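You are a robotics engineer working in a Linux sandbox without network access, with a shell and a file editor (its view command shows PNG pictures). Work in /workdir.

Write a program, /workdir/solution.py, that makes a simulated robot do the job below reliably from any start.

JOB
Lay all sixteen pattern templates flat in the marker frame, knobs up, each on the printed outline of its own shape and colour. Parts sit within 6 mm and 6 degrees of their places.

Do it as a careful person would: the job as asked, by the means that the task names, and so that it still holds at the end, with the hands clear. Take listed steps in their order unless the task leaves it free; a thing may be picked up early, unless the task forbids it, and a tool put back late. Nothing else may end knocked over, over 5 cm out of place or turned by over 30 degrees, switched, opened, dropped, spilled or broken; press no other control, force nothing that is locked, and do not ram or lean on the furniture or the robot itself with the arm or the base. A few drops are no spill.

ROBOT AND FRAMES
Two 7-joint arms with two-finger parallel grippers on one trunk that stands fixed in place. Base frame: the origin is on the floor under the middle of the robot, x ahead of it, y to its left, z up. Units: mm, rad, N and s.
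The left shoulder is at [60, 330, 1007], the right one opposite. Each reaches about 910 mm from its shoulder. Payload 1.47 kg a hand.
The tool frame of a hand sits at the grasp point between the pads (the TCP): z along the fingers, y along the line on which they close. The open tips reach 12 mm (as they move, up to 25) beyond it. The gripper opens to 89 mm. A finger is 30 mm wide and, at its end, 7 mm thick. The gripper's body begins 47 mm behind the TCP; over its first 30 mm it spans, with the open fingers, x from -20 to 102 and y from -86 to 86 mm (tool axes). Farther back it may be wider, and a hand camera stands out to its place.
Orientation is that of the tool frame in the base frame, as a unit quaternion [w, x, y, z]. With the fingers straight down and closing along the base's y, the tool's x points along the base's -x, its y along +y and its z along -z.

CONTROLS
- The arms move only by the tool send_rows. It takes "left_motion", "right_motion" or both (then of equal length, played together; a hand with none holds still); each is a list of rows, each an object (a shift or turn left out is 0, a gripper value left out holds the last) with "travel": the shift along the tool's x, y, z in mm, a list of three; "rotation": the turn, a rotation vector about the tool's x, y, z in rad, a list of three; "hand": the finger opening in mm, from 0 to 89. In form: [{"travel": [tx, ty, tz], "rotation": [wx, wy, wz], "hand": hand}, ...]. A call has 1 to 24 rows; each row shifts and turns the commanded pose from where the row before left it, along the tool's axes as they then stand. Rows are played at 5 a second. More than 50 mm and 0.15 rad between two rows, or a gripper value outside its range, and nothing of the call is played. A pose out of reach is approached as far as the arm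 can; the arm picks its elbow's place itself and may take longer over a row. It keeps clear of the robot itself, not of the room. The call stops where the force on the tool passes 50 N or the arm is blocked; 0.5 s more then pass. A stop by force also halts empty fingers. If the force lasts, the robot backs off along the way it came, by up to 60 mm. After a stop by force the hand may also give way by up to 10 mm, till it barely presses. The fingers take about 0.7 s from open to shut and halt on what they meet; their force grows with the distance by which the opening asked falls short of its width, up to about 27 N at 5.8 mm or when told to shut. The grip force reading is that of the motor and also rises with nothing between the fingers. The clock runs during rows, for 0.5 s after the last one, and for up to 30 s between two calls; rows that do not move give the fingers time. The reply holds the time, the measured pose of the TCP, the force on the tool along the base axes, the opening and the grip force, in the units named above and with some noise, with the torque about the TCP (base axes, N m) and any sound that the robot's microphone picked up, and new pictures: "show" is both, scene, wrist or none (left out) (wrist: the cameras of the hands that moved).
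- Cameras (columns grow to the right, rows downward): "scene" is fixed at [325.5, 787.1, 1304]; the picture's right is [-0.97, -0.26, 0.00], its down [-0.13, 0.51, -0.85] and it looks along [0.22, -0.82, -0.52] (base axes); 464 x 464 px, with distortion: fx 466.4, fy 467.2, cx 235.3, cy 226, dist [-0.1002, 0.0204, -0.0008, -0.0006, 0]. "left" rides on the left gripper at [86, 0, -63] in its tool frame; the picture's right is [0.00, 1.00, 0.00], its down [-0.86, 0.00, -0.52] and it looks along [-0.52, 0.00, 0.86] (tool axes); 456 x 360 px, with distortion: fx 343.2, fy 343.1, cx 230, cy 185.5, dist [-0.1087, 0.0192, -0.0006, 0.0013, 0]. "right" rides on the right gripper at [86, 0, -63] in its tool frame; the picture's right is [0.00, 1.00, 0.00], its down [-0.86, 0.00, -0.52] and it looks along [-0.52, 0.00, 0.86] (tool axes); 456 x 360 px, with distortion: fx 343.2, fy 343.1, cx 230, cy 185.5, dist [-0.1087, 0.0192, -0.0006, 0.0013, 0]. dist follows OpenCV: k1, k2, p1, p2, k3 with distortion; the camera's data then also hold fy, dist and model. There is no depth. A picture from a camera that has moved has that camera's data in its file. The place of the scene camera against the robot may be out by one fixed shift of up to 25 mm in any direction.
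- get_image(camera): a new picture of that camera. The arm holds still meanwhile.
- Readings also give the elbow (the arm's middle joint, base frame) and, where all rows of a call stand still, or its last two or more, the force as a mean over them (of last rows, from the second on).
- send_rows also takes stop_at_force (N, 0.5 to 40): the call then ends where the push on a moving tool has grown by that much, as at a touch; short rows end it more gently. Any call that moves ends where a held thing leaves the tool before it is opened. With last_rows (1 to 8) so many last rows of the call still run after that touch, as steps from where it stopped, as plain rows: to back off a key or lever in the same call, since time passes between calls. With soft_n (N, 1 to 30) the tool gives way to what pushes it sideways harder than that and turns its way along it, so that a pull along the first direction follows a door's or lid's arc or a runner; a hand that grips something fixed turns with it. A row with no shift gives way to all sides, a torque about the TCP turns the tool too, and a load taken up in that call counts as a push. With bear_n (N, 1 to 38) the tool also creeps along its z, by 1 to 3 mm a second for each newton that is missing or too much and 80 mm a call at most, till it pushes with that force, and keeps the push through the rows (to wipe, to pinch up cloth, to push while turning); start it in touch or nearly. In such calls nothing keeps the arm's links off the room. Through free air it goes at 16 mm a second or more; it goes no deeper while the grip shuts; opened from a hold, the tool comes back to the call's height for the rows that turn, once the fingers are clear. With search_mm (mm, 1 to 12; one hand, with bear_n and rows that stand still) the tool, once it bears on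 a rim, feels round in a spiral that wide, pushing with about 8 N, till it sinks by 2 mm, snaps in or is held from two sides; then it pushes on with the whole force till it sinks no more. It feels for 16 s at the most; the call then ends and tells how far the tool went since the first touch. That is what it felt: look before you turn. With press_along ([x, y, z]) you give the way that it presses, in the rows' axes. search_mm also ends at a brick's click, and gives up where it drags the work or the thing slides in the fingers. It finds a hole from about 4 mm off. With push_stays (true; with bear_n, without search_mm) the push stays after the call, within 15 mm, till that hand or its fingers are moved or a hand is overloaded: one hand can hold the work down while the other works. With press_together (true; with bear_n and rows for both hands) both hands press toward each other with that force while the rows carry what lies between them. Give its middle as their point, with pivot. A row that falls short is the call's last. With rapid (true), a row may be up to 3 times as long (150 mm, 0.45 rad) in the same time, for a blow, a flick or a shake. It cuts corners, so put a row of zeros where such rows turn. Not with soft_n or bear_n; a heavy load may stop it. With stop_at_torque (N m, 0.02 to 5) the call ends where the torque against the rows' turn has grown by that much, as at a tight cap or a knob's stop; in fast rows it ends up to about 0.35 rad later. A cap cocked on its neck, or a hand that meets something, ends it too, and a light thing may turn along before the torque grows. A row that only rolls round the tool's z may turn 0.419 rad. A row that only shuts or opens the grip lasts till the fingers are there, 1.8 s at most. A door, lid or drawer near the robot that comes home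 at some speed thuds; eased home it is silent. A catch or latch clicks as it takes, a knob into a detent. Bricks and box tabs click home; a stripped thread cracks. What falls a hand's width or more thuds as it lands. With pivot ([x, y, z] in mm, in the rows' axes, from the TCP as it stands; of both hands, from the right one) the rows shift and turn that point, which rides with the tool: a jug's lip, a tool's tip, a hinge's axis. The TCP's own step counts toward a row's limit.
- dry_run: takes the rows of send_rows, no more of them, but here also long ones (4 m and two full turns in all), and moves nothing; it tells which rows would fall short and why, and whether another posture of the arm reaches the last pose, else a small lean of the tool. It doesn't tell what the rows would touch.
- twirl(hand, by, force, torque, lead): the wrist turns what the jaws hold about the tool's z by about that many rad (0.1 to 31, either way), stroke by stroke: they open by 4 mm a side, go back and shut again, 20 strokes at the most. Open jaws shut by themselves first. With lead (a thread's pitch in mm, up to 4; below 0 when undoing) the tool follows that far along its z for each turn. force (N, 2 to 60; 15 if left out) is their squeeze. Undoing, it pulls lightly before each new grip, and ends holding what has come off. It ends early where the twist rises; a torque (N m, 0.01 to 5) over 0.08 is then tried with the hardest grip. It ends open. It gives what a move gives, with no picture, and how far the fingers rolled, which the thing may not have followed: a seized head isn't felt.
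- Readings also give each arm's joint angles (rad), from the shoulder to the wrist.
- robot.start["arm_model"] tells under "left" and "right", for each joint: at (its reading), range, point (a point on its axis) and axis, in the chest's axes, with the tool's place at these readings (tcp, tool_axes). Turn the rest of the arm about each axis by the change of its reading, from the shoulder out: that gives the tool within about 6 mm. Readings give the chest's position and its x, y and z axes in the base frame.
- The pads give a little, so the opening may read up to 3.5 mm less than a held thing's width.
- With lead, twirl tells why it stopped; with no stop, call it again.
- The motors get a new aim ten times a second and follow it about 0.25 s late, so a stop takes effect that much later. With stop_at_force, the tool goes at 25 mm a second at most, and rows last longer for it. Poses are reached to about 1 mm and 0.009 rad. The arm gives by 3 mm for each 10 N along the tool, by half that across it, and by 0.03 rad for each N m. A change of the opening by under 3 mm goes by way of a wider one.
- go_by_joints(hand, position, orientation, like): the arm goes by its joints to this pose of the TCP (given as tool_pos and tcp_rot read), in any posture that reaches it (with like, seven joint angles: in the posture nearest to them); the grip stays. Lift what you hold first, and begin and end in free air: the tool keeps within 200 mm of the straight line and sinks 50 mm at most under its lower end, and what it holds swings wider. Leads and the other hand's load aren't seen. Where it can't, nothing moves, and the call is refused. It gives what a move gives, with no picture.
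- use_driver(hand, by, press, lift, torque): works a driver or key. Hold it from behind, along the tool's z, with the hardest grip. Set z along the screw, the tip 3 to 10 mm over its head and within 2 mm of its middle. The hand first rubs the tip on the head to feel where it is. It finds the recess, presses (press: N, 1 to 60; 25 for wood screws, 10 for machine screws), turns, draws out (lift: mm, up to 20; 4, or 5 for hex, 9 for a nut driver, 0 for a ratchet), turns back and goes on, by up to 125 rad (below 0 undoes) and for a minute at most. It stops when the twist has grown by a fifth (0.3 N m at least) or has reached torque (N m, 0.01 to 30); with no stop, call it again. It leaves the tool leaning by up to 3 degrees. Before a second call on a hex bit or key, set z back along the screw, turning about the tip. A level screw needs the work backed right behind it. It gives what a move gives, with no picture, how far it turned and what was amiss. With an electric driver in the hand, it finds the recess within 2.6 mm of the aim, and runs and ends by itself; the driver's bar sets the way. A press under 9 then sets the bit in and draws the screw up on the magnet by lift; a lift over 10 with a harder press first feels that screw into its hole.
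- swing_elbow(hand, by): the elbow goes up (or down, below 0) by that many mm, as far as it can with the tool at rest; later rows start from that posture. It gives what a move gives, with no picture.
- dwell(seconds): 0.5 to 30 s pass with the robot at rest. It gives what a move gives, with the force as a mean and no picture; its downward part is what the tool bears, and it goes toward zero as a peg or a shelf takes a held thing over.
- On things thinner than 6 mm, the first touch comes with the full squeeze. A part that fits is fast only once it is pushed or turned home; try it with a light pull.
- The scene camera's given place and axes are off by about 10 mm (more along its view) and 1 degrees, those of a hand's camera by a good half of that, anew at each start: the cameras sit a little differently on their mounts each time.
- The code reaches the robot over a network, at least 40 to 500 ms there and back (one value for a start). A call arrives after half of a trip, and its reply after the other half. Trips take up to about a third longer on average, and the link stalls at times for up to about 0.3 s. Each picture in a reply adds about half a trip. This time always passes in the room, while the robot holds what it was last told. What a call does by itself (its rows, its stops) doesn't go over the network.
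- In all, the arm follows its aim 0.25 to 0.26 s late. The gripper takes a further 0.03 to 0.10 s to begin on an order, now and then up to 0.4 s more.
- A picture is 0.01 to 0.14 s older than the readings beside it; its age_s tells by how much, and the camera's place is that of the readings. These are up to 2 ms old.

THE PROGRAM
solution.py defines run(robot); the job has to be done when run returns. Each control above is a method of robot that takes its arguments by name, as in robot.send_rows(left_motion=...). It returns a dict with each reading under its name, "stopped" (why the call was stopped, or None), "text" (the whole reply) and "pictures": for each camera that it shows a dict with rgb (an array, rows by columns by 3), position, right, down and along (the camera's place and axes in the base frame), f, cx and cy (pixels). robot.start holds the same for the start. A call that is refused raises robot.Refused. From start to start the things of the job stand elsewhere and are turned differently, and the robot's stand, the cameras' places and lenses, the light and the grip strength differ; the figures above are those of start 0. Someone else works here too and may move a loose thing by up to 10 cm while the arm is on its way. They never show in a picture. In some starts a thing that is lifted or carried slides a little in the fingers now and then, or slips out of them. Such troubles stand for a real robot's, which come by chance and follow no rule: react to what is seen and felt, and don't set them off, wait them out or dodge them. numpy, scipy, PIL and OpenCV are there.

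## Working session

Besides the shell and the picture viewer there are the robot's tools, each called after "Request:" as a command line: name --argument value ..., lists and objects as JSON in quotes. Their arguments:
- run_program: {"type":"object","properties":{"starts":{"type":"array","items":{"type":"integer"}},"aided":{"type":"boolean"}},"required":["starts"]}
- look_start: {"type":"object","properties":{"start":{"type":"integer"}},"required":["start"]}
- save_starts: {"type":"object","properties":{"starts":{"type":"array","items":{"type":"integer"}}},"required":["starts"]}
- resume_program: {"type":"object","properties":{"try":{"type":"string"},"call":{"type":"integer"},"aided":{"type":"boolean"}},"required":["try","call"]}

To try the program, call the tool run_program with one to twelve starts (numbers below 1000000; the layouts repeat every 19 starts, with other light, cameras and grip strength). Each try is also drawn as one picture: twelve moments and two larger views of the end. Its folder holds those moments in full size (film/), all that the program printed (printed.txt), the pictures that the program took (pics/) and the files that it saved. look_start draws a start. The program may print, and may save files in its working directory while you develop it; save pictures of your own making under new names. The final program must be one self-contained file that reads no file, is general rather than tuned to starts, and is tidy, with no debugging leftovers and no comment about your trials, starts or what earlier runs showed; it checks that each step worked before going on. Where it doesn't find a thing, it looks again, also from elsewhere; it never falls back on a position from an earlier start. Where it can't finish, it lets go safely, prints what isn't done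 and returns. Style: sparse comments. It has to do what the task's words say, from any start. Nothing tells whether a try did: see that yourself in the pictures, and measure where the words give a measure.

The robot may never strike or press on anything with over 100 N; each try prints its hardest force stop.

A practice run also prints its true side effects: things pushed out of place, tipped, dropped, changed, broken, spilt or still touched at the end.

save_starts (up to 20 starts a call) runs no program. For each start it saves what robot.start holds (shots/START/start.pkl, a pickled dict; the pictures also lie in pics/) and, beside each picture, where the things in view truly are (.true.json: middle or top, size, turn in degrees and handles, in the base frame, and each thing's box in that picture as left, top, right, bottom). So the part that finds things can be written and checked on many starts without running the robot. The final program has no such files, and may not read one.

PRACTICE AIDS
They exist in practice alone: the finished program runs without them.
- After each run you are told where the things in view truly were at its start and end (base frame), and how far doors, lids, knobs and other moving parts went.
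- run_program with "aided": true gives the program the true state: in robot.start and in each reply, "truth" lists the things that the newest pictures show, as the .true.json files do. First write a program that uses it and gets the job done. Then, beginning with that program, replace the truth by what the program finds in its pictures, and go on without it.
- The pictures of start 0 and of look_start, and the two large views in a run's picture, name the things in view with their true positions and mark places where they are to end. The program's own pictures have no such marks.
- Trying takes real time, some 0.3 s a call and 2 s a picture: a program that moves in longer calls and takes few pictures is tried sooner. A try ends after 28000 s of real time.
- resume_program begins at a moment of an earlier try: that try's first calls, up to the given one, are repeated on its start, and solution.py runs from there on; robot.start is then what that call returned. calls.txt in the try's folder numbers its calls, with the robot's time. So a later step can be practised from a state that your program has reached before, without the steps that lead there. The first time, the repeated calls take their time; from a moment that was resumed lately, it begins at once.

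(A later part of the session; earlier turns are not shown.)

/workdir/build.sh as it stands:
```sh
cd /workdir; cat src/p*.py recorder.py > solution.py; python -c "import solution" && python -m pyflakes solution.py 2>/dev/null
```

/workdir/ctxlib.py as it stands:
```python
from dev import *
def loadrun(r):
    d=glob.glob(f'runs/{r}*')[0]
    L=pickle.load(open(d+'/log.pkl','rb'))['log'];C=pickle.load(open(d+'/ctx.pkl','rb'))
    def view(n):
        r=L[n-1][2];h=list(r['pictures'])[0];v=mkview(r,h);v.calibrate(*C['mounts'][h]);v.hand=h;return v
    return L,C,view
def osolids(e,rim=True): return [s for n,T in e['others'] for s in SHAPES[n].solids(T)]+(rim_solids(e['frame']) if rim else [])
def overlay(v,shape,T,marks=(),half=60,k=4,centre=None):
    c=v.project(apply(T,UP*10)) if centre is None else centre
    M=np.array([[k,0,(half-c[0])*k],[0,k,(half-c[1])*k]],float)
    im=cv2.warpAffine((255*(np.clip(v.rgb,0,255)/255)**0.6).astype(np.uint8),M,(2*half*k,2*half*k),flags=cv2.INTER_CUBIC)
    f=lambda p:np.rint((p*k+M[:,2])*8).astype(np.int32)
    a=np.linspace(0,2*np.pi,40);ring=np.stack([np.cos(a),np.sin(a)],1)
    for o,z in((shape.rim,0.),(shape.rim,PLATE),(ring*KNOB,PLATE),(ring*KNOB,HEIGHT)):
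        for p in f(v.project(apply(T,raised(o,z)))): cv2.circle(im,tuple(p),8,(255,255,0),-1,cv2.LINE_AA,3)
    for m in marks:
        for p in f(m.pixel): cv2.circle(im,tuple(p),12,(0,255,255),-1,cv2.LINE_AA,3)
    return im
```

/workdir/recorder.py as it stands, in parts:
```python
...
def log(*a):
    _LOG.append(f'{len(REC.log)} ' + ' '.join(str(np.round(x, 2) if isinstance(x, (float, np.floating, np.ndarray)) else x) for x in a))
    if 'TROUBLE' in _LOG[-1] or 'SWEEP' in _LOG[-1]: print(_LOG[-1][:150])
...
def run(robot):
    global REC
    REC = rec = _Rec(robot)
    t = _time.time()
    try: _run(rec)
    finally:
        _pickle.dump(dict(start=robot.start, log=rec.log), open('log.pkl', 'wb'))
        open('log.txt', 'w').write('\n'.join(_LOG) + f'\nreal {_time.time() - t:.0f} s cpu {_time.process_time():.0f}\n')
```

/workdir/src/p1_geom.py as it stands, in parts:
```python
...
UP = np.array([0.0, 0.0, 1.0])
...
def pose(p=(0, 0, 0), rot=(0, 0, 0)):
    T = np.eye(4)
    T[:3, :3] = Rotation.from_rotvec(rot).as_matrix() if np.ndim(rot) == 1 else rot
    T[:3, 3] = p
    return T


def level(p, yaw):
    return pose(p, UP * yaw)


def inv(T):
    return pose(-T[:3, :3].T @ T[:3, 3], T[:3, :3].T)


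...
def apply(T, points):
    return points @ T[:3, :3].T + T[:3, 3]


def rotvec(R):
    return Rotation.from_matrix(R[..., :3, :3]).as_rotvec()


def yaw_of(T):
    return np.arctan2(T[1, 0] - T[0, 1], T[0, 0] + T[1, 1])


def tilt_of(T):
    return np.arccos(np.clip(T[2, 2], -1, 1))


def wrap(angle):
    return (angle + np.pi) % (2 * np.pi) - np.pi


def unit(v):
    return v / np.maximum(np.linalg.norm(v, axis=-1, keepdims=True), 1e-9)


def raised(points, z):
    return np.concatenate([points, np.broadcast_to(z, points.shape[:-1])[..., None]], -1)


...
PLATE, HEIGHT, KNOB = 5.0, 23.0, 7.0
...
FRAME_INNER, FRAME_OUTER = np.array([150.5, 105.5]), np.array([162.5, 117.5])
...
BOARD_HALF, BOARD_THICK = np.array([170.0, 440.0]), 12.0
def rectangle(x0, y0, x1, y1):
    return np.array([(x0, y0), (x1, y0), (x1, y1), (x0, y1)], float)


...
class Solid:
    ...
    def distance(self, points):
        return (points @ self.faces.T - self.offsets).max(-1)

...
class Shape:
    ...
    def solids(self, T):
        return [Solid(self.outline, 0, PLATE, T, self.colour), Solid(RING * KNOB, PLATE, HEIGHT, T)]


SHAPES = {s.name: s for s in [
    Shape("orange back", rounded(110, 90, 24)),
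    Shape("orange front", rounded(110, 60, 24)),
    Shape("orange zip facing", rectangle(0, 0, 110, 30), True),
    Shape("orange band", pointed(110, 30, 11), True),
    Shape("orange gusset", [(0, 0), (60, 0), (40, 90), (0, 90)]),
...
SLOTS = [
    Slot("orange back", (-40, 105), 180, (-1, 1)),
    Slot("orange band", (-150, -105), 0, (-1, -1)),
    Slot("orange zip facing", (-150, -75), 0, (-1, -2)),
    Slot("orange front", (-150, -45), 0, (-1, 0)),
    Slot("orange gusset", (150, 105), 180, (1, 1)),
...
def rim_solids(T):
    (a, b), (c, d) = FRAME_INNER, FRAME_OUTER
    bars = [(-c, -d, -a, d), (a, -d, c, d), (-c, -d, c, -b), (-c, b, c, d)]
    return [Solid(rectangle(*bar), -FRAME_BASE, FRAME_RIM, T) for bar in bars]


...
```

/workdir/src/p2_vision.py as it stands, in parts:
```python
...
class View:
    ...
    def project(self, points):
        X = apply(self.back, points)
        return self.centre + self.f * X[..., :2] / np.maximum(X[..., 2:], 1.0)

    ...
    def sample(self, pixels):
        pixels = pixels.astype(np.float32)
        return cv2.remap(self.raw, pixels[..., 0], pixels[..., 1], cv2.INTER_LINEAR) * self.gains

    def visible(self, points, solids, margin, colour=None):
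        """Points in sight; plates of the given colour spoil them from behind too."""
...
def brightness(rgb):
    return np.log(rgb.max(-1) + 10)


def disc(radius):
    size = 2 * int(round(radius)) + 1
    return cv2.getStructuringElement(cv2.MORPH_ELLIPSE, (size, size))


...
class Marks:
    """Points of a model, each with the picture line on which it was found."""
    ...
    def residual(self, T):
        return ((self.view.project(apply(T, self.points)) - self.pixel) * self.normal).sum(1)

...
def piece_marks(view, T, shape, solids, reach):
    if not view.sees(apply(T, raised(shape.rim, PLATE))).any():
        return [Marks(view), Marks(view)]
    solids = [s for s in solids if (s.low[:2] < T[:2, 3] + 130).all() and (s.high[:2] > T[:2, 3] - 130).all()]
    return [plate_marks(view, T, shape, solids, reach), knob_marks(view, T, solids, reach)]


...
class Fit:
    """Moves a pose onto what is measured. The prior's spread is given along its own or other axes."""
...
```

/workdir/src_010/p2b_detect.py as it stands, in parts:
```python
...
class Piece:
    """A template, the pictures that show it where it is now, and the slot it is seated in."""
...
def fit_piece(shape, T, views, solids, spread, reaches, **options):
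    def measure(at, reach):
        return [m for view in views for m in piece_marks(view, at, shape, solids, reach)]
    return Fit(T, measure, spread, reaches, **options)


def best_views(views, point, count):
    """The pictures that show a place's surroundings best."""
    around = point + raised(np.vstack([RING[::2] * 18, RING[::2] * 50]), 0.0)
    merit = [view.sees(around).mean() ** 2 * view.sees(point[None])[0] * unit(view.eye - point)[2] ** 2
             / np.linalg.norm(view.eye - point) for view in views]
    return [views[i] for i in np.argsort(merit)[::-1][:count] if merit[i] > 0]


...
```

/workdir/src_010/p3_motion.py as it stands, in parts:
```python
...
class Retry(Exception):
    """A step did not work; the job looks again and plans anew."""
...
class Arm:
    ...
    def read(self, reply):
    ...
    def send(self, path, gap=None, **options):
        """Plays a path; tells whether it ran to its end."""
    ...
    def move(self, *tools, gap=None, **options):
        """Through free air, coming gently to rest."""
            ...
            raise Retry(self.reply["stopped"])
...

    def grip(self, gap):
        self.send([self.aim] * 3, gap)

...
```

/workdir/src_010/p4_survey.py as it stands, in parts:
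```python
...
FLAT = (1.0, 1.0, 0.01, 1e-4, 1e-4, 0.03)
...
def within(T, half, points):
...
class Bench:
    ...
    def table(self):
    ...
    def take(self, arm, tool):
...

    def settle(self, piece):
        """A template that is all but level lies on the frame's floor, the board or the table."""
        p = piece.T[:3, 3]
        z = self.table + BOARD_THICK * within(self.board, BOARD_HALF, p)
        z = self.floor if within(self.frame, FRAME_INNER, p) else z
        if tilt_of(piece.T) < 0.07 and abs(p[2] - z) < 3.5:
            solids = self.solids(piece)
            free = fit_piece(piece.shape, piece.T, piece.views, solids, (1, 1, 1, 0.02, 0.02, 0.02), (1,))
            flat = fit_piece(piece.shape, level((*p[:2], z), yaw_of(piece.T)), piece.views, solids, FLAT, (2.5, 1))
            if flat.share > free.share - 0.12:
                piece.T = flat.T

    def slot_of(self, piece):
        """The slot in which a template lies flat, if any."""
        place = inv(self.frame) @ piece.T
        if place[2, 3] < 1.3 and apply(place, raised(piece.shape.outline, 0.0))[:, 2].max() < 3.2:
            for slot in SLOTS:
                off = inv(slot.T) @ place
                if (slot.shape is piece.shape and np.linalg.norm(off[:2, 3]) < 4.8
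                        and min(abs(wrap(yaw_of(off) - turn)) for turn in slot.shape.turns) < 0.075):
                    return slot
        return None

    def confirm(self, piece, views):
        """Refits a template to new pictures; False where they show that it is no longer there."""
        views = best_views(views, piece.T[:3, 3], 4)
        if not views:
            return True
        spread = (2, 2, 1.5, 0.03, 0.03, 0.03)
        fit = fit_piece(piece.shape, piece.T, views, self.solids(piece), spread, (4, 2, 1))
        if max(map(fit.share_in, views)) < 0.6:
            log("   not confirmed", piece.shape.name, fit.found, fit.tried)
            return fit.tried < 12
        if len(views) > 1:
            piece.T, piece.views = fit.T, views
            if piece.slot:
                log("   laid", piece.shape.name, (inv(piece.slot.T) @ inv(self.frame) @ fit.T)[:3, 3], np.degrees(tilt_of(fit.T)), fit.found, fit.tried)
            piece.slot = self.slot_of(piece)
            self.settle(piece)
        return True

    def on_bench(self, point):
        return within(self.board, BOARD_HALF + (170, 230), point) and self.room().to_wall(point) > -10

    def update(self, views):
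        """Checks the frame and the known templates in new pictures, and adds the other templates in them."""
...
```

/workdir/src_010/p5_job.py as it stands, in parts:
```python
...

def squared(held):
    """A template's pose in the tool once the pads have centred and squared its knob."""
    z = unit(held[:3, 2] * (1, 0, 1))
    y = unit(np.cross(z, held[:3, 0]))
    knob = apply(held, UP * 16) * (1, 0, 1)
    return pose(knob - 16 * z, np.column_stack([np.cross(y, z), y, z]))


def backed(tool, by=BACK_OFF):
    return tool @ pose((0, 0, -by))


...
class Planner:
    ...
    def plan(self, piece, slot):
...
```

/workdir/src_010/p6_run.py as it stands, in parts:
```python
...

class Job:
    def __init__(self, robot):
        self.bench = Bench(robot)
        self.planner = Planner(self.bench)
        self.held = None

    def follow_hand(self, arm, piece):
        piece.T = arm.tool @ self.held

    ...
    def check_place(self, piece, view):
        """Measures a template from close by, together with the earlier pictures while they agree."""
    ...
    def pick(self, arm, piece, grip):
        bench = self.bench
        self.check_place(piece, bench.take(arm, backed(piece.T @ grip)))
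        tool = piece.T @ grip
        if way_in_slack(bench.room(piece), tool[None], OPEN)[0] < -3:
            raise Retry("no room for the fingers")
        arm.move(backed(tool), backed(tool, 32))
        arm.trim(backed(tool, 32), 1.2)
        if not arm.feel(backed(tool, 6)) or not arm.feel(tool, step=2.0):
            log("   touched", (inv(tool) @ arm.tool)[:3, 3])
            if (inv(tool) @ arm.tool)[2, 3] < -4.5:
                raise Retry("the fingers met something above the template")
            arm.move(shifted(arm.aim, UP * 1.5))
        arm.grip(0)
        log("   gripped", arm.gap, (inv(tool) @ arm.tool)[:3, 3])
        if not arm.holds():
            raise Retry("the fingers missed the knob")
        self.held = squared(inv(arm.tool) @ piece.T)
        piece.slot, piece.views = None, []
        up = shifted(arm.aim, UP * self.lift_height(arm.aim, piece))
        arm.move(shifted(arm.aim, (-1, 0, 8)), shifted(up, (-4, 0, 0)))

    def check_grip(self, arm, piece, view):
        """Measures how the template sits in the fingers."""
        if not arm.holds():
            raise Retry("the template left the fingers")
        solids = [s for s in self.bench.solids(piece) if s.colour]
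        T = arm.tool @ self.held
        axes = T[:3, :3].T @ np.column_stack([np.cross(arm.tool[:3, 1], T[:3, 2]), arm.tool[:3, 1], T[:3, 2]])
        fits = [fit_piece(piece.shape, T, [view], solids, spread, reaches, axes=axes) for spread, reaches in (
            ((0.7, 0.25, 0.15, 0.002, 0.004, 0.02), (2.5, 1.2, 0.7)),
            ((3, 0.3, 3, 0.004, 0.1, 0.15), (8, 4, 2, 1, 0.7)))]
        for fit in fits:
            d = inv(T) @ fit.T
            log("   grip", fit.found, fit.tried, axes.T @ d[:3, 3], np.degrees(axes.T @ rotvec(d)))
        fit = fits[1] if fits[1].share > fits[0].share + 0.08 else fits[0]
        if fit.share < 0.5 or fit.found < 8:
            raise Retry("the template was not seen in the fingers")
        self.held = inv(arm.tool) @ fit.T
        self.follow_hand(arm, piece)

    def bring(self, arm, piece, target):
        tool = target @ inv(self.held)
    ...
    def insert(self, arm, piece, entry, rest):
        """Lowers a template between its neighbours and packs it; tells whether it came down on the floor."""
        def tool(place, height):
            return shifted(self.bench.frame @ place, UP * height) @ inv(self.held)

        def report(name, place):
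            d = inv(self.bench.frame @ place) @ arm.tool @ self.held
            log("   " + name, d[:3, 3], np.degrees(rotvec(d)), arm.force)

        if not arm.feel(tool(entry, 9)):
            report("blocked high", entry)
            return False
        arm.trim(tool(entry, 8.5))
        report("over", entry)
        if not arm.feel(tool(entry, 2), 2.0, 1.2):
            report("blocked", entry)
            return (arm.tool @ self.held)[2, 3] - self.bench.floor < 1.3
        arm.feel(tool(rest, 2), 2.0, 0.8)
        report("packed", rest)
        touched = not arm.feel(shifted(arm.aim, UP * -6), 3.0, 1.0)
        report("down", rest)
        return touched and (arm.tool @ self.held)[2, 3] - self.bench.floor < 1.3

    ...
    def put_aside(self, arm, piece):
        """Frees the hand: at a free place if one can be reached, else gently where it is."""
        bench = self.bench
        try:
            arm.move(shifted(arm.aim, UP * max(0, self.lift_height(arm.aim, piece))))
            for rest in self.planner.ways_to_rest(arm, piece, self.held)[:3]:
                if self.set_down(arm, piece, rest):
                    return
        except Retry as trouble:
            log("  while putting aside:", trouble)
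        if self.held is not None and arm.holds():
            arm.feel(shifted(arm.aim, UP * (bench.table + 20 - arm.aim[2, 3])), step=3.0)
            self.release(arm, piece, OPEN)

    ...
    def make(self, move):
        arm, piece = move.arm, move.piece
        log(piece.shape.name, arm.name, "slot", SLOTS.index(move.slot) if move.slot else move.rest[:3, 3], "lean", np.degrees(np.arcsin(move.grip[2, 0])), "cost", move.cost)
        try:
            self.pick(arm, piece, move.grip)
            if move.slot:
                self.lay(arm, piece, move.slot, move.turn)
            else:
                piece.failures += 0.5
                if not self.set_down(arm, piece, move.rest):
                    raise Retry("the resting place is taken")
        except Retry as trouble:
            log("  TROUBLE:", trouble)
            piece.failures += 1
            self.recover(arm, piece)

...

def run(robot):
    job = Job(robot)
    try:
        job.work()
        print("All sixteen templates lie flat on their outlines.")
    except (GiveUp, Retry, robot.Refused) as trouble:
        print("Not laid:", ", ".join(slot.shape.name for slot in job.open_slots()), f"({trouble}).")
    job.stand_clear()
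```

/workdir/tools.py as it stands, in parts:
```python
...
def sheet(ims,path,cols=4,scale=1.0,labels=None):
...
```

```bash
cd /workdir && python3 - <<'EOF'
s=open('src/p6_run.py').read()
old=s[:s.index("class Job:")]
new='''

# ---------------------------------------------------------------- a template in the fingers

class Hold:
    """A template's pose in the tool, followed by comparing with the picture taken as it was gripped."""

    CELL, PATCH = 0.4, 10
    PLAN = raised(np.stack(np.meshgrid(*[np.arange(-125, 126) * CELL] * 2), -1), PLATE)

    def __init__(self, view, piece, solids):
        self.shape = piece.shape
        z = unit((inv(view.tool) @ piece.T)[:3, 2] * (1, 0, 1))
        y = unit(np.cross(z, view.tool[:3, :3].T @ piece.T[:3, 0]))
        knob = apply(inv(view.tool) @ piece.T, UP * 16) * (1, 0, 1)
        self.T = pose(knob - 16 * z, np.column_stack([np.cross(y, z), y, z]))
        unsure = tilt_of(piece.T) > 1e-3
        fit = self.fit(view, lambda T, reach: piece_marks(view, T, self.shape, solids, reach),
                       (0.7, 0.25, 0.02 + 0.2 * unsure, 0.002, 0.001 + 0.01 * unsure, 0.02), (2.5, 1.2, 1.0))
        d = inv(view.tool @ self.T) @ fit.T
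        log("   hold", fit.found, fit.tried, self.axes().T @ d[:3, 3], np.degrees(self.axes().T @ rotvec(d)))
        self.T = inv(view.tool) @ fit.T
        self.points = np.vstack([m.points for m in fit.marks] + [UP * 1e3])
        self.bias = np.concatenate([m.residual(fit.T) for m in fit.marks] + [[0.0]])
        self.plan = self.plate(view, fit.T)
        points = self.PLAN.reshape(-1, 3)
        plate, knob = self.shape.solids(fit.T)
        free = (plate.distance(apply(fit.T, points - UP)) < -0.9) & view.visible(apply(fit.T, points), [knob], 1.0)
        free = cv2.erode(free.reshape(self.plan.shape).astype(np.uint8), disc(1.4 * self.PATCH), borderValue=0)
        free &= cv2.cornerMinEigenVal(self.plan, 9) > 0.002
        letters = cv2.goodFeaturesToTrack(self.plan, 8, 0.1, self.PATCH, mask=free, blockSize=9)
        self.letters = [] if letters is None else letters[:, 0].astype(int)

    def axes(self):
        closing = self.T[1, :3]
        return np.column_stack([np.cross(closing, UP), closing, UP])

    def fit(self, view, measure, spread, reaches):
        return Fit(view.tool @ self.T, measure, spread, reaches, axes=self.axes())

    def plate(self, view, T):
        return brightness(view.sample(view.project(apply(T, self.PLAN)))).astype(np.float32)

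    def letter_marks(self, view, T, reach):
        h, far = self.PATCH, int(reach / self.CELL) + 2
        seen = np.pad(self.plate(view, T), far, "edge")
        points, found = [], []
        for u, v in self.letters:
            match = cv2.matchTemplate(seen[v - h:v + h + 2 * far + 1, u - h:u + h + 2 * far + 1],
                                      self.plan[v - h:v + h + 1, u - h:u + h + 1], cv2.TM_CCOEFF_NORMED)
            _, best, _, (i, j) = cv2.minMaxLoc(match)
            if best > 0.8 and 0 < min(i, j) and max(i, j) < 2 * far:
                a, c = match[(j, j - 1), (i - 1, i)], match[(j, j + 1), (i + 1, i)]
                shift = np.array([i, j]) - far + 0.5 * (a - c) / np.minimum(a - 2 * best + c, -1e-9)
                points += [self.PLAN[v, u]] * 2
                found += [self.PLAN[v, u] + raised(shift * self.CELL, 0.0)] * 2
        count = len(points)
        return Marks(view, np.reshape(points, (-1, 3)), np.tile(np.eye(2), (count // 2, 1)),
                     view.project(apply(T, np.reshape(found, (-1, 3)))), np.full(count, 0.2),
                     2 * len(self.letters), far)

    def measure(self, view, solids, T, reach):
        marks = piece_marks(view, T, self.shape, solids, reach)
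        for m in marks:
            apart = np.linalg.norm(m.points[:, None] - self.points, axis=2)
            known = apart.min(1) < 1.0
            m.pixel = m.pixel + m.normal * (self.bias[apart.argmin(1)] * known)[:, None]
            m.sigma = m.sigma * (2 - known)
        return marks + [self.letter_marks(view, T, reach)]

    def follow(self, view, solids):
        """Takes account of any slip; tells whether the picture shows the template in the fingers."""
        def measure(T, reach):
            return self.measure(view, solids, T, reach)

        still = self.fit(view, measure, (0.1, 0.1, 0.05, 0.001, 0.001, 0.002), (1.2, 0.7))
        slid = self.fit(view, measure, (3, 0.3, 3, 0.004, 0.05, 0.12), (8, 4, 2, 1, 0.7))
        for fit in (still, slid):
            d = inv(view.tool @ self.T) @ fit.T
            log("   grip", fit.found, fit.tried, len(self.letters), self.axes().T @ d[:3, 3], np.degrees(self.axes().T @ rotvec(d)))
        fit = slid if slid.share > still.share + 0.1 else still
        if fit.share > 0.5 and fit.found >= 8:
            self.T = inv(view.tool) @ fit.T
        return fit.share > 0.5 and fit.found >= 8


# ---------------------------------------------------------------- the job

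'''
s=s.replace(old,new)
s=s.replace('''        self.held = None

    def follow_hand''','''        self.hold = None

    @property
    def held(self):
        return self.hold.T

    def follow_hand''')
s=s.replace("self.held is not None","self.hold").replace("self.held = None","self.hold = None")
s=s.replace('''        arm.grip(0)
''','''        arm.grip(0, show="wrist")
''')
s=s.replace("        self.held = squared(inv(arm.tool) @ piece.T)\n","        self.hold = Hold(arm.view(), piece, bench.solids(piece))\n")
old=s[s.index('        solids = [s for s in self.bench.solids(piece) if s.colour]'):s.index("        self.follow_hand(arm, piece)\n\n    def bring")]
s=s.replace(old,'''        if not self.hold.follow(view, [s for s in self.bench.solids(piece) if s.colour]):
            raise Retry("the template was not seen in the fingers")
''')
s=s.replace("self.bench.floor < 1.3","self.bench.floor < 1.8")
open('src/p6_run.py','w').write(s)
s=open('src/p5_job.py').read()
s=s.replace(s[s.index("def squared(held)"):s.index("def backed(")],"")
open('src/p5_job.py','w').write(s)
s=open('src/p3_motion.py').read()
s=s.replace('''    def grip(self, gap):
        self.send([self.aim] * 3, gap)''','''    def grip(self, gap, **options):
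        self.send([self.aim] * 3, gap, **options)''')
open('src/p3_motion.py','w').write(s)
EOF
cat > t12.py <<'EOF'
from ctxlib import *
L,C,view=loadrun('010')
def pics(a,b): return [view(n) for n in range(a,b+1) if L[n-1][2]['pictures']]
for a,b in((237,243),(294,300),(344,349),(491,496),(776,783),(851,863)):
    V=pics(a,b)
    e=[e for e in C['ctx'] if e['n']<=a][-1]
    P=[(n,T) for n,T in e['others']]+[(e['shape'],e['T'])] if a<850 else C['final']
    for i,(n,T) in enumerate(P):
        if not within(C['frame'],FRAME_INNER,T[:3,3]): continue
        vs=best_views(V,T[:3,3],4)
        if len(vs)<2: continue
        sol=[s for j,(m,U) in enumerate(P) if j!=i for s in SHAPES[m].solids(U)]+rim_solids(C['frame'])
        fit=fit_piece(SHAPES[n],T,vs,sol,(2,2,1.5,.03,.03,.03),(4,2,1))
        print(b,n.ljust(18),len(vs),fit.found,fit.tried,'z %.2f tilt %.2f'%(fit.T[2,3]-C['frame'][2,3],np.degrees(tilt_of(fit.T))),fit.error*[1,1,1,57,57,57])
EOF
python3 t12.py
```

```text
243 orange front       2 56 73 z -0.89 tilt 0.49 [0.55 0.22 0.68 0.89 0.49 0.69]
243 orange back        2 77 102 z -0.87 tilt 1.65 [0.4  0.19 0.49 0.69 0.54 0.58]
243 orange gusset      3 93 93 z -0.40 tilt 0.91 [0.21 0.1  0.32 0.59 0.78 0.53]
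243 orange gusset      3 203 209 z 0.26 tilt 0.60 [0.08 0.07 0.23 0.39 0.42 0.15]
243 orange tab         3 154 169 z -0.67 tilt 0.69 [0.08 0.08 0.19 0.46 0.43 0.37]
300 orange gusset      3 97 97 z -0.17 tilt 0.47 [0.21 0.23 0.28 0.86 0.8  0.98]
300 orange gusset      3 155 174 z -0.25 tilt 0.49 [0.07 0.12 0.18 0.32 0.33 0.17]
300 orange tab         3 158 159 z 0.19 tilt 0.26 [0.1  0.09 0.24 0.5  0.45 0.4 ]
349 orange front       2 66 78 z -0.31 tilt 1.16 [0.51 0.21 0.66 0.84 0.54 0.46]
349 orange back        2 81 104 z -0.53 tilt 1.84 [0.39 0.18 0.47 0.66 0.6  0.47]
349 orange gusset      3 93 93 z -0.52 tilt 0.51 [0.21 0.1  0.32 0.59 0.79 0.52]
349 orange gusset      3 205 210 z 0.08 tilt 0.82 [0.09 0.07 0.23 0.39 0.43 0.15]
349 orange tab         3 154 169 z -0.56 tilt 1.05 [0.08 0.08 0.19 0.45 0.45 0.36]
496 orange front       2 79 88 z -0.22 tilt 1.60 [0.48 0.25 0.53 0.82 0.64 0.75]
496 orange gusset      3 103 103 z -0.07 tilt 0.52 [0.2  0.2  0.29 0.76 0.77 0.85]
496 orange gusset      3 189 201 z 0.35 tilt 1.73 [0.08 0.14 0.22 0.43 0.38 0.2 ]
496 orange zip facing  2 49 49 z -0.20 tilt 3.44 [0.66 0.29 0.85 1.09 0.87 0.69]
496 orange tab         3 21 170 z 30.08 tilt 0.94 [0.19 0.36 1.   1.25 1.46 0.89]
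783 orange flap        2 83 83 z -0.15 tilt 0.64 [0.09 0.18 0.29 0.73 0.39 0.32]
783 orange gusset      3 72 72 z -0.41 tilt 0.18 [0.21 0.23 0.29 0.85 0.79 1.71]
783 orange gusset      3 78 78 z -0.78 tilt 0.22 [0.2  0.23 0.29 0.77 0.63 1.14]
783 orange tab         2 50 52 z -0.39 tilt 0.38 [0.18 0.16 0.5  0.64 0.7  1.03]
783 teal back          2 68 68 z -0.11 tilt 0.35 [0.53 0.29 0.58 0.9  0.61 0.47]
783 teal gusset        2 45 48 z -0.89 tilt 0.79 [0.23 0.25 0.59 0.84 0.8  1.45]
783 orange tab         3 71 72 z -0.57 tilt 0.23 [0.2  0.18 0.34 0.66 0.71 1.59]
863 orange front       4 148 176 z -0.31 tilt 0.12 [0.07 0.07 0.14 0.29 0.19 0.19]
863 orange back        4 155 163 z -0.17 tilt 0.31 [0.06 0.06 0.15 0.28 0.19 0.19]
863 orange flap        4 164 164 z -0.59 tilt 0.36 [0.06 0.12 0.12 0.45 0.2  0.22]
863 orange gusset      4 84 84 z -0.06 tilt 0.09 [0.25 0.19 0.21 0.67 0.79 1.71]
863 orange gusset      4 99 117 z -0.32 tilt 0.49 [0.14 0.16 0.24 0.59 0.58 0.41]
863 orange tab         4 92 96 z -0.17 tilt 0.44 [0.14 0.15 0.16 0.61 0.55 1.37]
863 orange zip facing  4 116 128 z -0.18 tilt 0.47 [0.07 0.13 0.13 0.52 0.19 0.26]
863 teal flap          4 152 173 z -0.12 tilt 0.39 [0.05 0.1  0.12 0.42 0.19 0.18]
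863 orange band        4 112 123 z -0.24 tilt 0.26 [0.07 0.14 0.15 0.52 0.2  0.27]
863 teal front         4 165 185 z -0.19 tilt 0.27 [0.06 0.1  0.17 0.46 0.28 0.23]
863 teal back          4 182 201 z 0.35 tilt 0.26 [0.05 0.06 0.12 0.27 0.19 0.14]
863 teal zip facing    4 89 115 z -0.22 tilt 0.81 [0.1  0.14 0.25 0.58 0.37 0.32]
863 teal gusset        4 157 174 z -0.35 tilt 0.37 [0.1  0.1  0.18 0.35 0.46 0.19]
863 teal band          4 125 136 z -0.26 tilt 0.83 [0.06 0.11 0.12 0.5  0.22 0.21]
863 teal gusset        4 109 112 z -0.25 tilt 1.08 [0.11 0.2  0.17 0.78 0.45 0.93]
863 orange tab         4 80 86 z -0.37 tilt 0.67 [0.16 0.18 0.17 0.78 0.65 1.62]
```

```bash
cd /workdir && python3 - <<'EOF'
s=open('src/p4_survey.py').read()
old=s[s.index("    def settle(self, piece):"):s.index("    def on_bench(")]
new='''    def settle(self, piece):
        """A template that is all but level lies on the frame's floor, the board or the table."""
        p = piece.T[:3, 3]
        z = self.table + BOARD_THICK * within(self.board, BOARD_HALF, p)
        z = self.floor if within(self.frame, FRAME_INNER, p) else z
        piece.slot = self.slot_of(piece)
        if piece.slot or (tilt_of(piece.T) < 0.07 and abs(p[2] - z) < 3.5):
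            solids = self.solids(piece)
            free = fit_piece(piece.shape, piece.T, piece.views, solids, (1, 1, 1, 0.02, 0.02, 0.02), (1,))
            flat = fit_piece(piece.shape, level((*p[:2], z), yaw_of(piece.T)), piece.views, solids, FLAT, (2.5, 1))
            if piece.slot or abs(p[2] - z) < 1.0 or flat.share > free.share - 0.12:
                piece.T = flat.T

    def slot_of(self, piece):
        """The slot in which a template lies flat, if any."""
        place = inv(self.frame) @ piece.T
        if place[2, 3] < 1.2 and tilt_of(place) < 0.08:
            for slot in SLOTS:
                off = inv(slot.T) @ place
                if (slot.shape is piece.shape and np.linalg.norm(off[:2, 3]) < 4.8
                        and min(abs(wrap(yaw_of(off) - turn)) for turn in slot.shape.turns) < 0.075):
                    return slot
        return None

    def confirm(self, piece, views):
        """Refits a template to new pictures; False where they show that it is no longer there."""
        views = best_views(views, piece.T[:3, 3], 4)
        if not views:
            return True
        spread = (2, 2, 1.5, 0.03, 0.03, 0.03)
        fit = fit_piece(piece.shape, piece.T, views, self.solids(piece), spread, (4, 2, 1))
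        if max(map(fit.share_in, views)) < 0.6:
            piece.views and log("   not confirmed", piece.shape.name, fit.found, fit.tried)
            return fit.tried < 12
        if len(views) > 1 and fit.error[2] < 0.4:
            piece.T, piece.views = fit.T, views
            if piece.slot:
                log("   laid", piece.shape.name, (inv(piece.slot.T) @ inv(self.frame) @ fit.T)[:3, 3], np.degrees(tilt_of(fit.T)), fit.found, fit.tried)
            self.settle(piece)
        return True

'''
s=s.replace(old,new)
s=s.replace('''            piece.slot = self.slot_of(piece)
            self.settle(piece)
            log("   found"''','''            self.settle(piece)
            log("   found"''')
open('src/p4_survey.py','w').write(s)
s=open('src/p6_run.py').read()
s=s.replace('''        bench = self.bench
        self.check_place(piece, bench.take(arm, backed(piece.T @ grip)))
        tool = piece.T @ grip''','''        bench = self.bench
        tool = piece.T @ grip''')
s=s.replace('''            self.pick(arm, piece, move.grip)
            if move.slot:''','''            self.check_place(piece, self.bench.take(arm, backed(piece.T @ move.grip)))
            if piece.slot:
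                return
            self.pick(arm, piece, move.grip)
            if move.slot:''')
open('src/p6_run.py','w').write(s)
EOF
cat >> recorder.py <<'EOF'
EOF
python3 - <<'EOF'
s=open('/workdir/recorder.py').read()
if 'CTX' not in s:
    s=s.replace("def run(robot):",'''CTX = []
def _watch(name):
    f = getattr(Job, name)
    def g(s, *a):
        global JOB
        JOB = s
        b = s.bench
        piece = [x for x in a if isinstance(x, Piece)][0]
        e = dict(kind=name, n=len(REC.log), shape=piece.shape.name, T0=piece.T.copy(), held0=s.hold and s.hold.T, frame=b.frame,
                 others=[(p.shape.name, p.T) for p in b.pieces if p is not piece])
        try: return f(s, *a)
        finally:
            e.update(T=piece.T.copy(), held=s.hold and s.hold.T, n1=len(REC.log)); CTX.append(e)
    setattr(Job, name, g)
for _n in ('check_place', 'check_grip', 'release', 'pick'): _watch(_n)
JOB = None
def run(robot):''')
    s=s.replace("        open('log.txt'","""        if JOB: _pickle.dump(dict(ctx=CTX, mounts={a.name: (a.mount, a.gains) for a in JOB.bench.arms}, frame=JOB.bench.frame, board=JOB.bench.board, wall=JOB.bench.wall,
            final=[(p.shape.name, p.T) for p in JOB.bench.pieces]), open('ctx.pkl', 'wb'))
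        print(len(rec.log), 'calls', f'real {_time.time() - t:.0f} s')
        open('log.txt'""")
    open('/workdir/recorder.py','w').write(s)
EOF
cat > t13.py <<'EOF'
from ctxlib import *
L,C,view=loadrun('010')
ims=[]
for e in C['ctx']:
    if e['kind']=='check_grip' and e['n'] in(79,99,143,206,574,620,662,703,739):
        v=view(e['n']);p=Piece(SHAPES[e['shape']],v.tool@e['held0'])
        t=time.time();h=Hold(v,p,osolids(e));h.follow(v,[s for s in osolids(e) if s.colour]);print(time.time()-t)
        im=cv2.cvtColor(np.clip((h.plan-3)*90,0,255).astype(np.uint8),cv2.COLOR_GRAY2RGB)
        for u,w in h.letters: cv2.rectangle(im,(u-10,w-10),(u+10,w+10),(255,255,0))
        ims.append(im)
sheet(ims,'v/a.png',3,scale=1.5)
EOF
python3 t13.py
```

```text
   hold 88 94 [ 0.06  0.26 -0.21] [-0.09 -0.12 -0.26]
   grip 97 100 3 [-0.01  0.    0.  ] [ 0.    0.   -0.01]
   grip 97 100 3 [-0. -0. -0.] [ 0.01  0.01 -0.01]
0.10806465148925781
   hold 62 67 [ 0.09  0.11 -0.08] [ 0.01  0.35 -0.3 ]
   grip 67 68 1 [-0.01  0.01  0.  ] [ 0. -0.  0.]
   grip 66 68 1 [-0.01  0.01  0.01] [ 0.   -0.01 -0.  ]
0.09943413734436035
   hold 26 28 [-0.04  0.06  0.12] [-0.   -0.02  0.19]
   grip 36 36 4 [-0.  0.  0.] [ 0.  0. -0.]
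   grip 36 36 4 [-0.01  0.    0.03] [-0.    0.01  0.01]
0.10921144485473633
   hold 21 21 [-0.08  0.22  0.01] [-0.01 -0.12 -0.19]
   grip 21 21 0 [-0.  0. -0.] [-0.  0.  0.]
   grip 21 21 0 [ 0.01  0.01 -0.03] [-0.    0.05  0.03]
0.09401392936706543
   hold 44 44 [0.37 0.42 0.04] [-0.    0.8   3.57]
   grip 44 44 0 [ 0. -0.  0.] [-0. -0.  0.]
   grip 44 44 0 [-0.01 -0.    0.01] [-0.    0.01  0.  ]
0.09333252906799316
   hold 34 36 [ 0.06 -0.04  0.  ] [ 0.01 -0.03 -0.09]
   grip 44 44 4 [ 0. -0.  0.] [ 0.   -0.   -0.01]
   grip 44 44 4 [ 0. -0.  0.] [ 0.   -0.01 -0.01]
0.10994315147399902
   hold 36 37 [0.07 0.08 0.13] [0.   0.25 0.1 ]
   grip 37 37 0 [-0.   -0.01  0.  ] [ 0.    0.   -0.01]
   grip 37 37 0 [-0.01  0.01 -0.03] [ 0.01  0.11 -0.02]
0.11391353607177734
   hold 47 54 [-0.14 -0.13 -0.09] [-0.   -0.1  -0.25]
   grip 56 60 3 [-0.  0.  0.] [-0. -0. -0.]
   grip 56 60 3 [-0.   -0.    0.01] [-0.01  0.   -0.  ]
0.11468291282653809
   hold 19 36 [-1.43  0.37 -0.04] [-0.   -0.2   0.11]
   grip 31 46 4 [ 0.01 -0.02 -0.  ] [ 0.    0.   -0.04]
   grip 29 44 4 [ 0.   -0.02 -0.06] [-0.    0.11 -0.05]
0.11145997047424316
```

View /workdir/v/a.png

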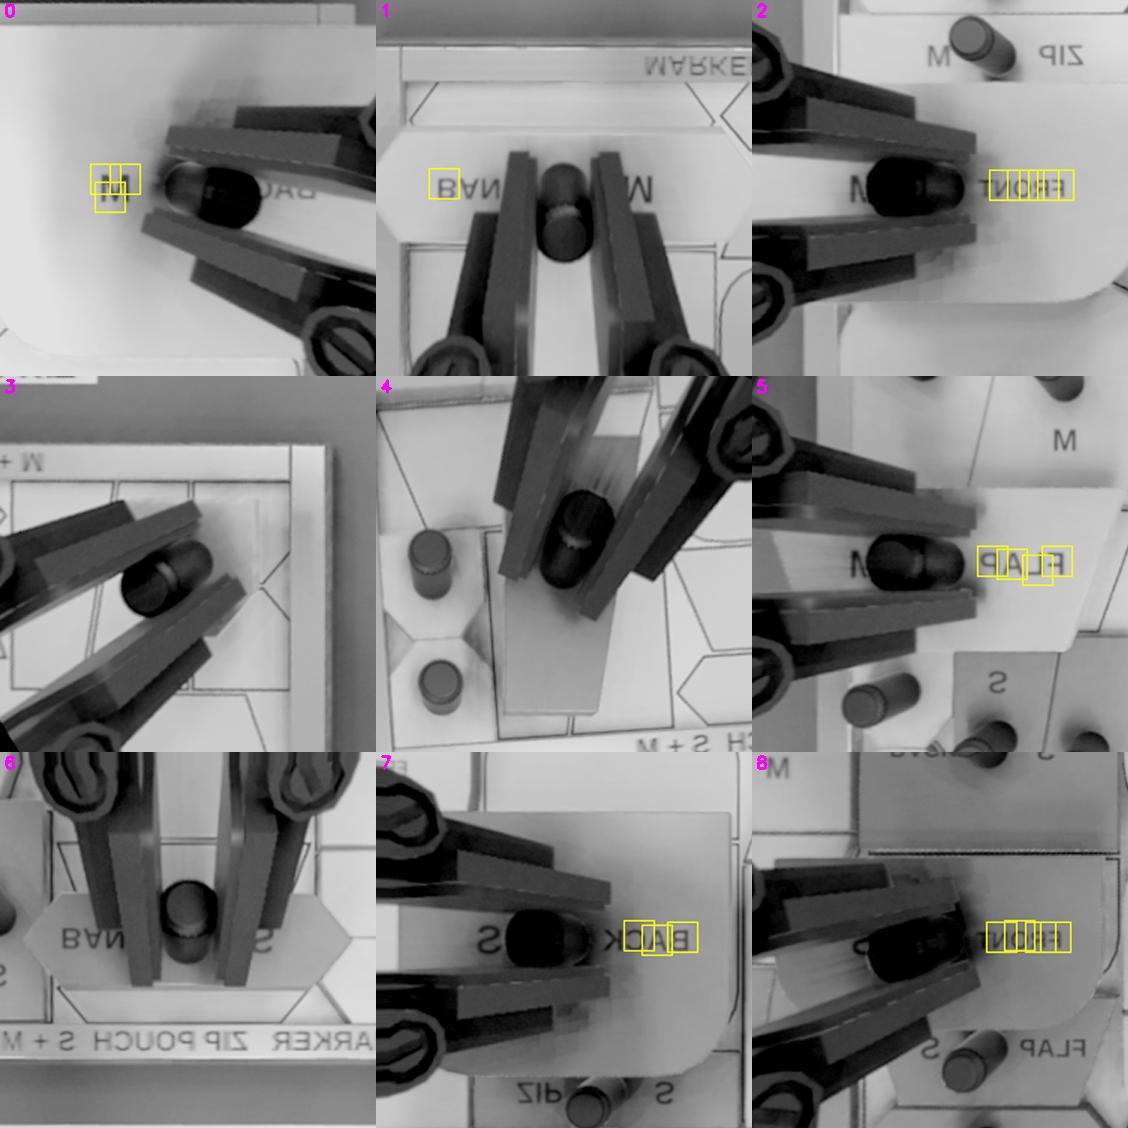

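```bash
cd /workdir && sh build.sh && python3 -c "import solution"
```

```text
(no output)
```

Request:
run_program --starts '[0,2,5,8]'

```text
start 0: the program ran to its end; ended at 797 s after 448 calls; force stops 0; side effects: none; picture: runs/011_start0/film.png
truly, at the start (base frame, mm): marker frame middle [604.0, -65.0, 758.0], turned -91.0 degrees; orange back template middle [728.0, 298.0, 763.0], turned -1.0 degrees; orange front template middle [646.0, -453.0, 763.0], turned 86.0 degrees; orange zip facing template middle [505.0, -495.0, 763.0], turned 176.0 degrees; orange band template middle [436.0, 36.0, 759.0], turned -85.0 degrees; teal zip facing template middle [468.0, 333.0, 763.0], turned -173.0 degrees; teal back template middle [759.0, -493.0, 763.0], turned -179.0 degrees; teal front template middle [812.0, 2.0, 757.0], turned -93.0 degrees; teal flap template middle [651.0, -304.0, 763.0], turned -91.0 degrees; teal band template middle [489.0, 208.0, 763.0], turned -21.0 degrees; orange gusset template middle [631.0, 163.0, 763.0], turned -94.0 degrees; orange gusset template middle [550.0, -352.0, 763.0], turned 13.0 degrees; orange flap template middle [494.0, -553.0, 751.0], turned 0.0 degrees; teal gusset template middle [795.0, -411.0, 760.0], turned 66.0 degrees; teal gusset template middle [616.0, 397.0, 758.0], turned 56.0 degrees; orange tab template middle [783.0, 206.0, 763.0], turned 28.0 degrees
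truly, at the end (base frame, mm): marker frame middle [604.0, -65.0, 758.0], turned -91.0 degrees; orange back template middle [666.0, 30.0, 771.0], turned -91.0 degrees; orange front template middle [590.0, 31.0, 771.0], turned 89.0 degrees; orange zip facing template middle [545.0, 32.0, 771.0], turned -91.0 degrees; orange band template middle [515.0, 33.0, 771.0], turned 89.0 degrees; teal zip facing template middle [696.0, -72.0, 771.0], turned 89.0 degrees; teal back template middle [648.0, -70.0, 771.0], turned 89.0 degrees; teal front template middle [587.0, -70.0, 771.0], turned -91.0 degrees; teal flap template middle [543.0, -69.0, 771.0], turned -91.0 degrees; teal band template middle [511.0, -68.0, 771.0], turned 89.0 degrees; orange gusset template middle [663.0, -146.0, 771.0], turned -91.0 degrees; orange gusset template middle [662.0, -186.0, 771.0], turned 89.0 degrees; orange flap template middle [595.0, -166.0, 771.0], turned -91.0 degrees; teal gusset template middle [534.0, -134.0, 771.0], turned -92.0 degrees; teal gusset template middle [533.0, -160.0, 771.0], turned 89.0 degrees; orange tab template middle [551.0, -196.0, 771.0], turned -92.0 degrees
All sixteen templates lie flat on their outlines.
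448 calls real 787 s

start 2: the program ran to its end; ended at 978 s after 580 calls; force stops 0; side effects: none; picture: runs/011_start2/film.png
truly, at the start (base frame, mm): marker frame middle [614.0, -154.0, 758.0], turned -90.0 degrees; orange back template middle [757.0, 271.0, 763.0], turned 88.0 degrees; orange front template middle [811.0, -125.0, 760.0], turned 76.0 degrees; orange zip facing template middle [522.0, -497.0, 763.0], turned -26.0 degrees; orange band template middle [485.0, 53.0, 763.0], turned 163.0 degrees; teal zip facing template middle [461.0, 300.0, 760.0], turned 132.0 degrees; teal back template middle [755.0, -434.0, 763.0], turned -180.0 degrees; teal front template middle [807.0, 101.0, 760.0], turned -95.0 degrees; teal flap template middle [787.0, -579.0, 763.0], turned -109.0 degrees; teal band template middle [701.0, 77.0, 763.0], turned 2.0 degrees; orange gusset template middle [600.0, 128.0, 763.0], turned -90.0 degrees; orange gusset template middle [589.0, -389.0, 763.0], turned 0.0 degrees; orange flap template middle [676.0, -571.0, 763.0], turned -161.0 degrees; teal gusset template middle [812.0, -326.0, 760.0], turned 104.0 degrees; teal gusset template middle [623.0, 271.0, 763.0], turned -32.0 degrees; orange tab template middle [556.0, 224.0, 763.0], turned -90.0 degrees
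truly, at the end (base frame, mm): marker frame middle [614.0, -154.0, 758.0], turned -90.0 degrees; orange back template middle [674.0, -58.0, 771.0], turned -90.0 degrees; orange front template middle [599.0, -58.0, 771.0], turned 90.0 degrees; orange zip facing template middle [555.0, -59.0, 771.0], turned 90.0 degrees; orange band template middle [523.0, -58.0, 771.0], turned 91.0 degrees; teal zip facing template middle [707.0, -158.0, 771.0], turned 90.0 degrees; teal back template middle [658.0, -158.0, 771.0], turned 90.0 degrees; teal front template middle [599.0, -160.0, 771.0], turned -90.0 degrees; teal flap template middle [552.0, -160.0, 771.0], turned -90.0 degrees; teal band template middle [521.0, -159.0, 771.0], turned 90.0 degrees; orange gusset template middle [676.0, -234.0, 771.0], turned -90.0 degrees; orange gusset template middle [675.0, -274.0, 771.0], turned 90.0 degrees; orange flap template middle [607.0, -255.0, 771.0], turned -90.0 degrees; teal gusset template middle [547.0, -223.0, 771.0], turned -90.0 degrees; teal gusset template middle [547.0, -249.0, 771.0], turned 90.0 degrees; orange tab template middle [528.0, -286.0, 771.0], turned 90.0 degrees
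197   TROUBLE: the template did not go in
All sixteen templates lie flat on their outlines.
580 calls real 984 s

start 5: the program ran to its end; ended at 995 s after 493 calls; force stops 0; side effects: none; picture: runs/011_start5/film.png
truly, at the start (base frame, mm): marker frame middle [660.0, -125.0, 758.0], turned -4.0 degrees; orange back template middle [786.0, 279.0, 763.0], turned 102.0 degrees; orange front template middle [740.0, -338.0, 763.0], turned -89.0 degrees; orange zip facing template middle [444.0, -462.0, 762.0], turned -106.0 degrees; orange band template middle [600.0, 103.0, 763.0], turned 92.0 degrees; teal zip facing template middle [456.0, 350.0, 762.0], turned 127.0 degrees; teal back template middle [732.0, -469.0, 763.0], turned -89.0 degrees; teal front template middle [761.0, 68.0, 763.0], turned 180.0 degrees; teal flap template middle [764.0, -556.0, 751.0], turned 173.0 degrees; teal band template middle [666.0, 122.0, 763.0], turned -85.0 degrees; orange gusset template middle [524.0, 190.0, 763.0], turned -156.0 degrees; orange gusset template middle [516.0, -324.0, 763.0], turned -69.0 degrees; orange flap template middle [642.0, -465.0, 763.0], turned -89.0 degrees; teal gusset template middle [547.0, -434.0, 763.0], turned -89.0 degrees; teal gusset template middle [667.0, 258.0, 763.0], turned 8.0 degrees; orange tab template middle [630.0, 356.0, 759.0], turned 94.0 degrees
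truly, at the end (base frame, mm): marker frame middle [660.0, -125.0, 758.0], turned -4.0 degrees; orange back template middle [568.0, -58.0, 771.0], turned -4.0 degrees; orange front template middle [564.0, -134.0, 771.0], turned 176.0 degrees; orange zip facing template middle [559.0, -181.0, 771.0], turned -4.0 degrees; orange band template middle [557.0, -210.0, 771.0], turned 176.0 degrees; teal zip facing template middle [673.0, -33.0, 771.0], turned 176.0 degrees; teal back template middle [666.0, -81.0, 771.0], turned 176.0 degrees; teal front template middle [665.0, -144.0, 771.0], turned -4.0 degrees; teal flap template middle [661.0, -188.0, 771.0], turned -4.0 degrees; teal band template middle [659.0, -219.0, 771.0], turned 176.0 degrees; orange gusset template middle [784.0, -74.0, 771.0], turned 176.0 degrees; orange gusset template middle [745.0, -71.0, 771.0], turned -4.0 degrees; orange flap template middle [760.0, -140.0, 771.0], turned -4.0 degrees; teal gusset template middle [751.0, -199.0, 771.0], turned 176.0 degrees; teal gusset template middle [726.0, -199.0, 771.0], turned -4.0 degrees; orange tab template middle [789.0, -185.0, 771.0], turned -4.0 degrees
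All sixteen templates lie flat on their outlines.
493 calls real 962 s

start 8: the program ran to its end; ended at 967 s after 460 calls; force stops 0; side effects: none; picture: runs/011_start8/film.png
truly, at the start (base frame, mm): marker frame middle [678.0, -73.0, 758.0], turned -91.0 degrees; orange back template middle [798.0, 259.0, 763.0], turned -85.0 degrees; orange front template middle [844.0, -276.0, 763.0], turned 91.0 degrees; orange zip facing template middle [740.0, -456.0, 763.0], turned 140.0 degrees; orange band template middle [610.0, 134.0, 763.0], turned -1.0 degrees; teal zip facing template middle [543.0, 223.0, 763.0], turned 115.0 degrees; teal back template middle [656.0, -561.0, 751.0], turned -83.0 degrees; teal front template middle [841.0, 149.0, 763.0], turned -2.0 degrees; teal flap template middle [724.0, -312.0, 763.0], turned -91.0 degrees; teal band template middle [726.0, 123.0, 763.0], turned 8.0 degrees; orange gusset template middle [652.0, 217.0, 763.0], turned 138.0 degrees; orange gusset template middle [650.0, -331.0, 763.0], turned -9.0 degrees; orange flap template middle [549.0, -559.0, 757.0], turned 88.0 degrees; teal gusset template middle [863.0, -407.0, 759.0], turned -23.0 degrees; teal gusset template middle [685.0, 405.0, 751.0], turned 60.0 degrees; orange tab template middle [564.0, 400.0, 751.0], turned -107.0 degrees
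truly, at the end (base frame, mm): marker frame middle [678.0, -73.0, 758.0], turned -91.0 degrees; orange back template middle [740.0, 22.0, 771.0], turned -91.0 degrees; orange front template middle [664.0, 23.0, 771.0], turned 89.0 degrees; orange zip facing template middle [618.0, 25.0, 771.0], turned 89.0 degrees; orange band template middle [589.0, 25.0, 771.0], turned 89.0 degrees; teal zip facing template middle [770.0, -80.0, 771.0], turned 89.0 degrees; teal back template middle [722.0, -78.0, 771.0], turned 88.0 degrees; teal front template middle [660.0, -78.0, 771.0], turned -91.0 degrees; teal flap template middle [618.0, -76.0, 771.0], turned -91.0 degrees; teal band template middle [585.0, -76.0, 771.0], turned 89.0 degrees; orange gusset template middle [737.0, -156.0, 771.0], turned -91.0 degrees; orange gusset template middle [736.0, -195.0, 771.0], turned 89.0 degrees; orange flap template middle [668.0, -173.0, 771.0], turned -91.0 degrees; teal gusset template middle [608.0, -141.0, 771.0], turned -91.0 degrees; teal gusset template middle [608.0, -166.0, 771.0], turned 89.0 degrees; orange tab template middle [625.0, -204.0, 771.0], turned -92.0 degrees
207   TROUBLE: the template does not lie on its outline
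278   TROUBLE: the template does not lie on its outline
All sixteen templates lie flat on their outlines.
460 calls real 937 s
```

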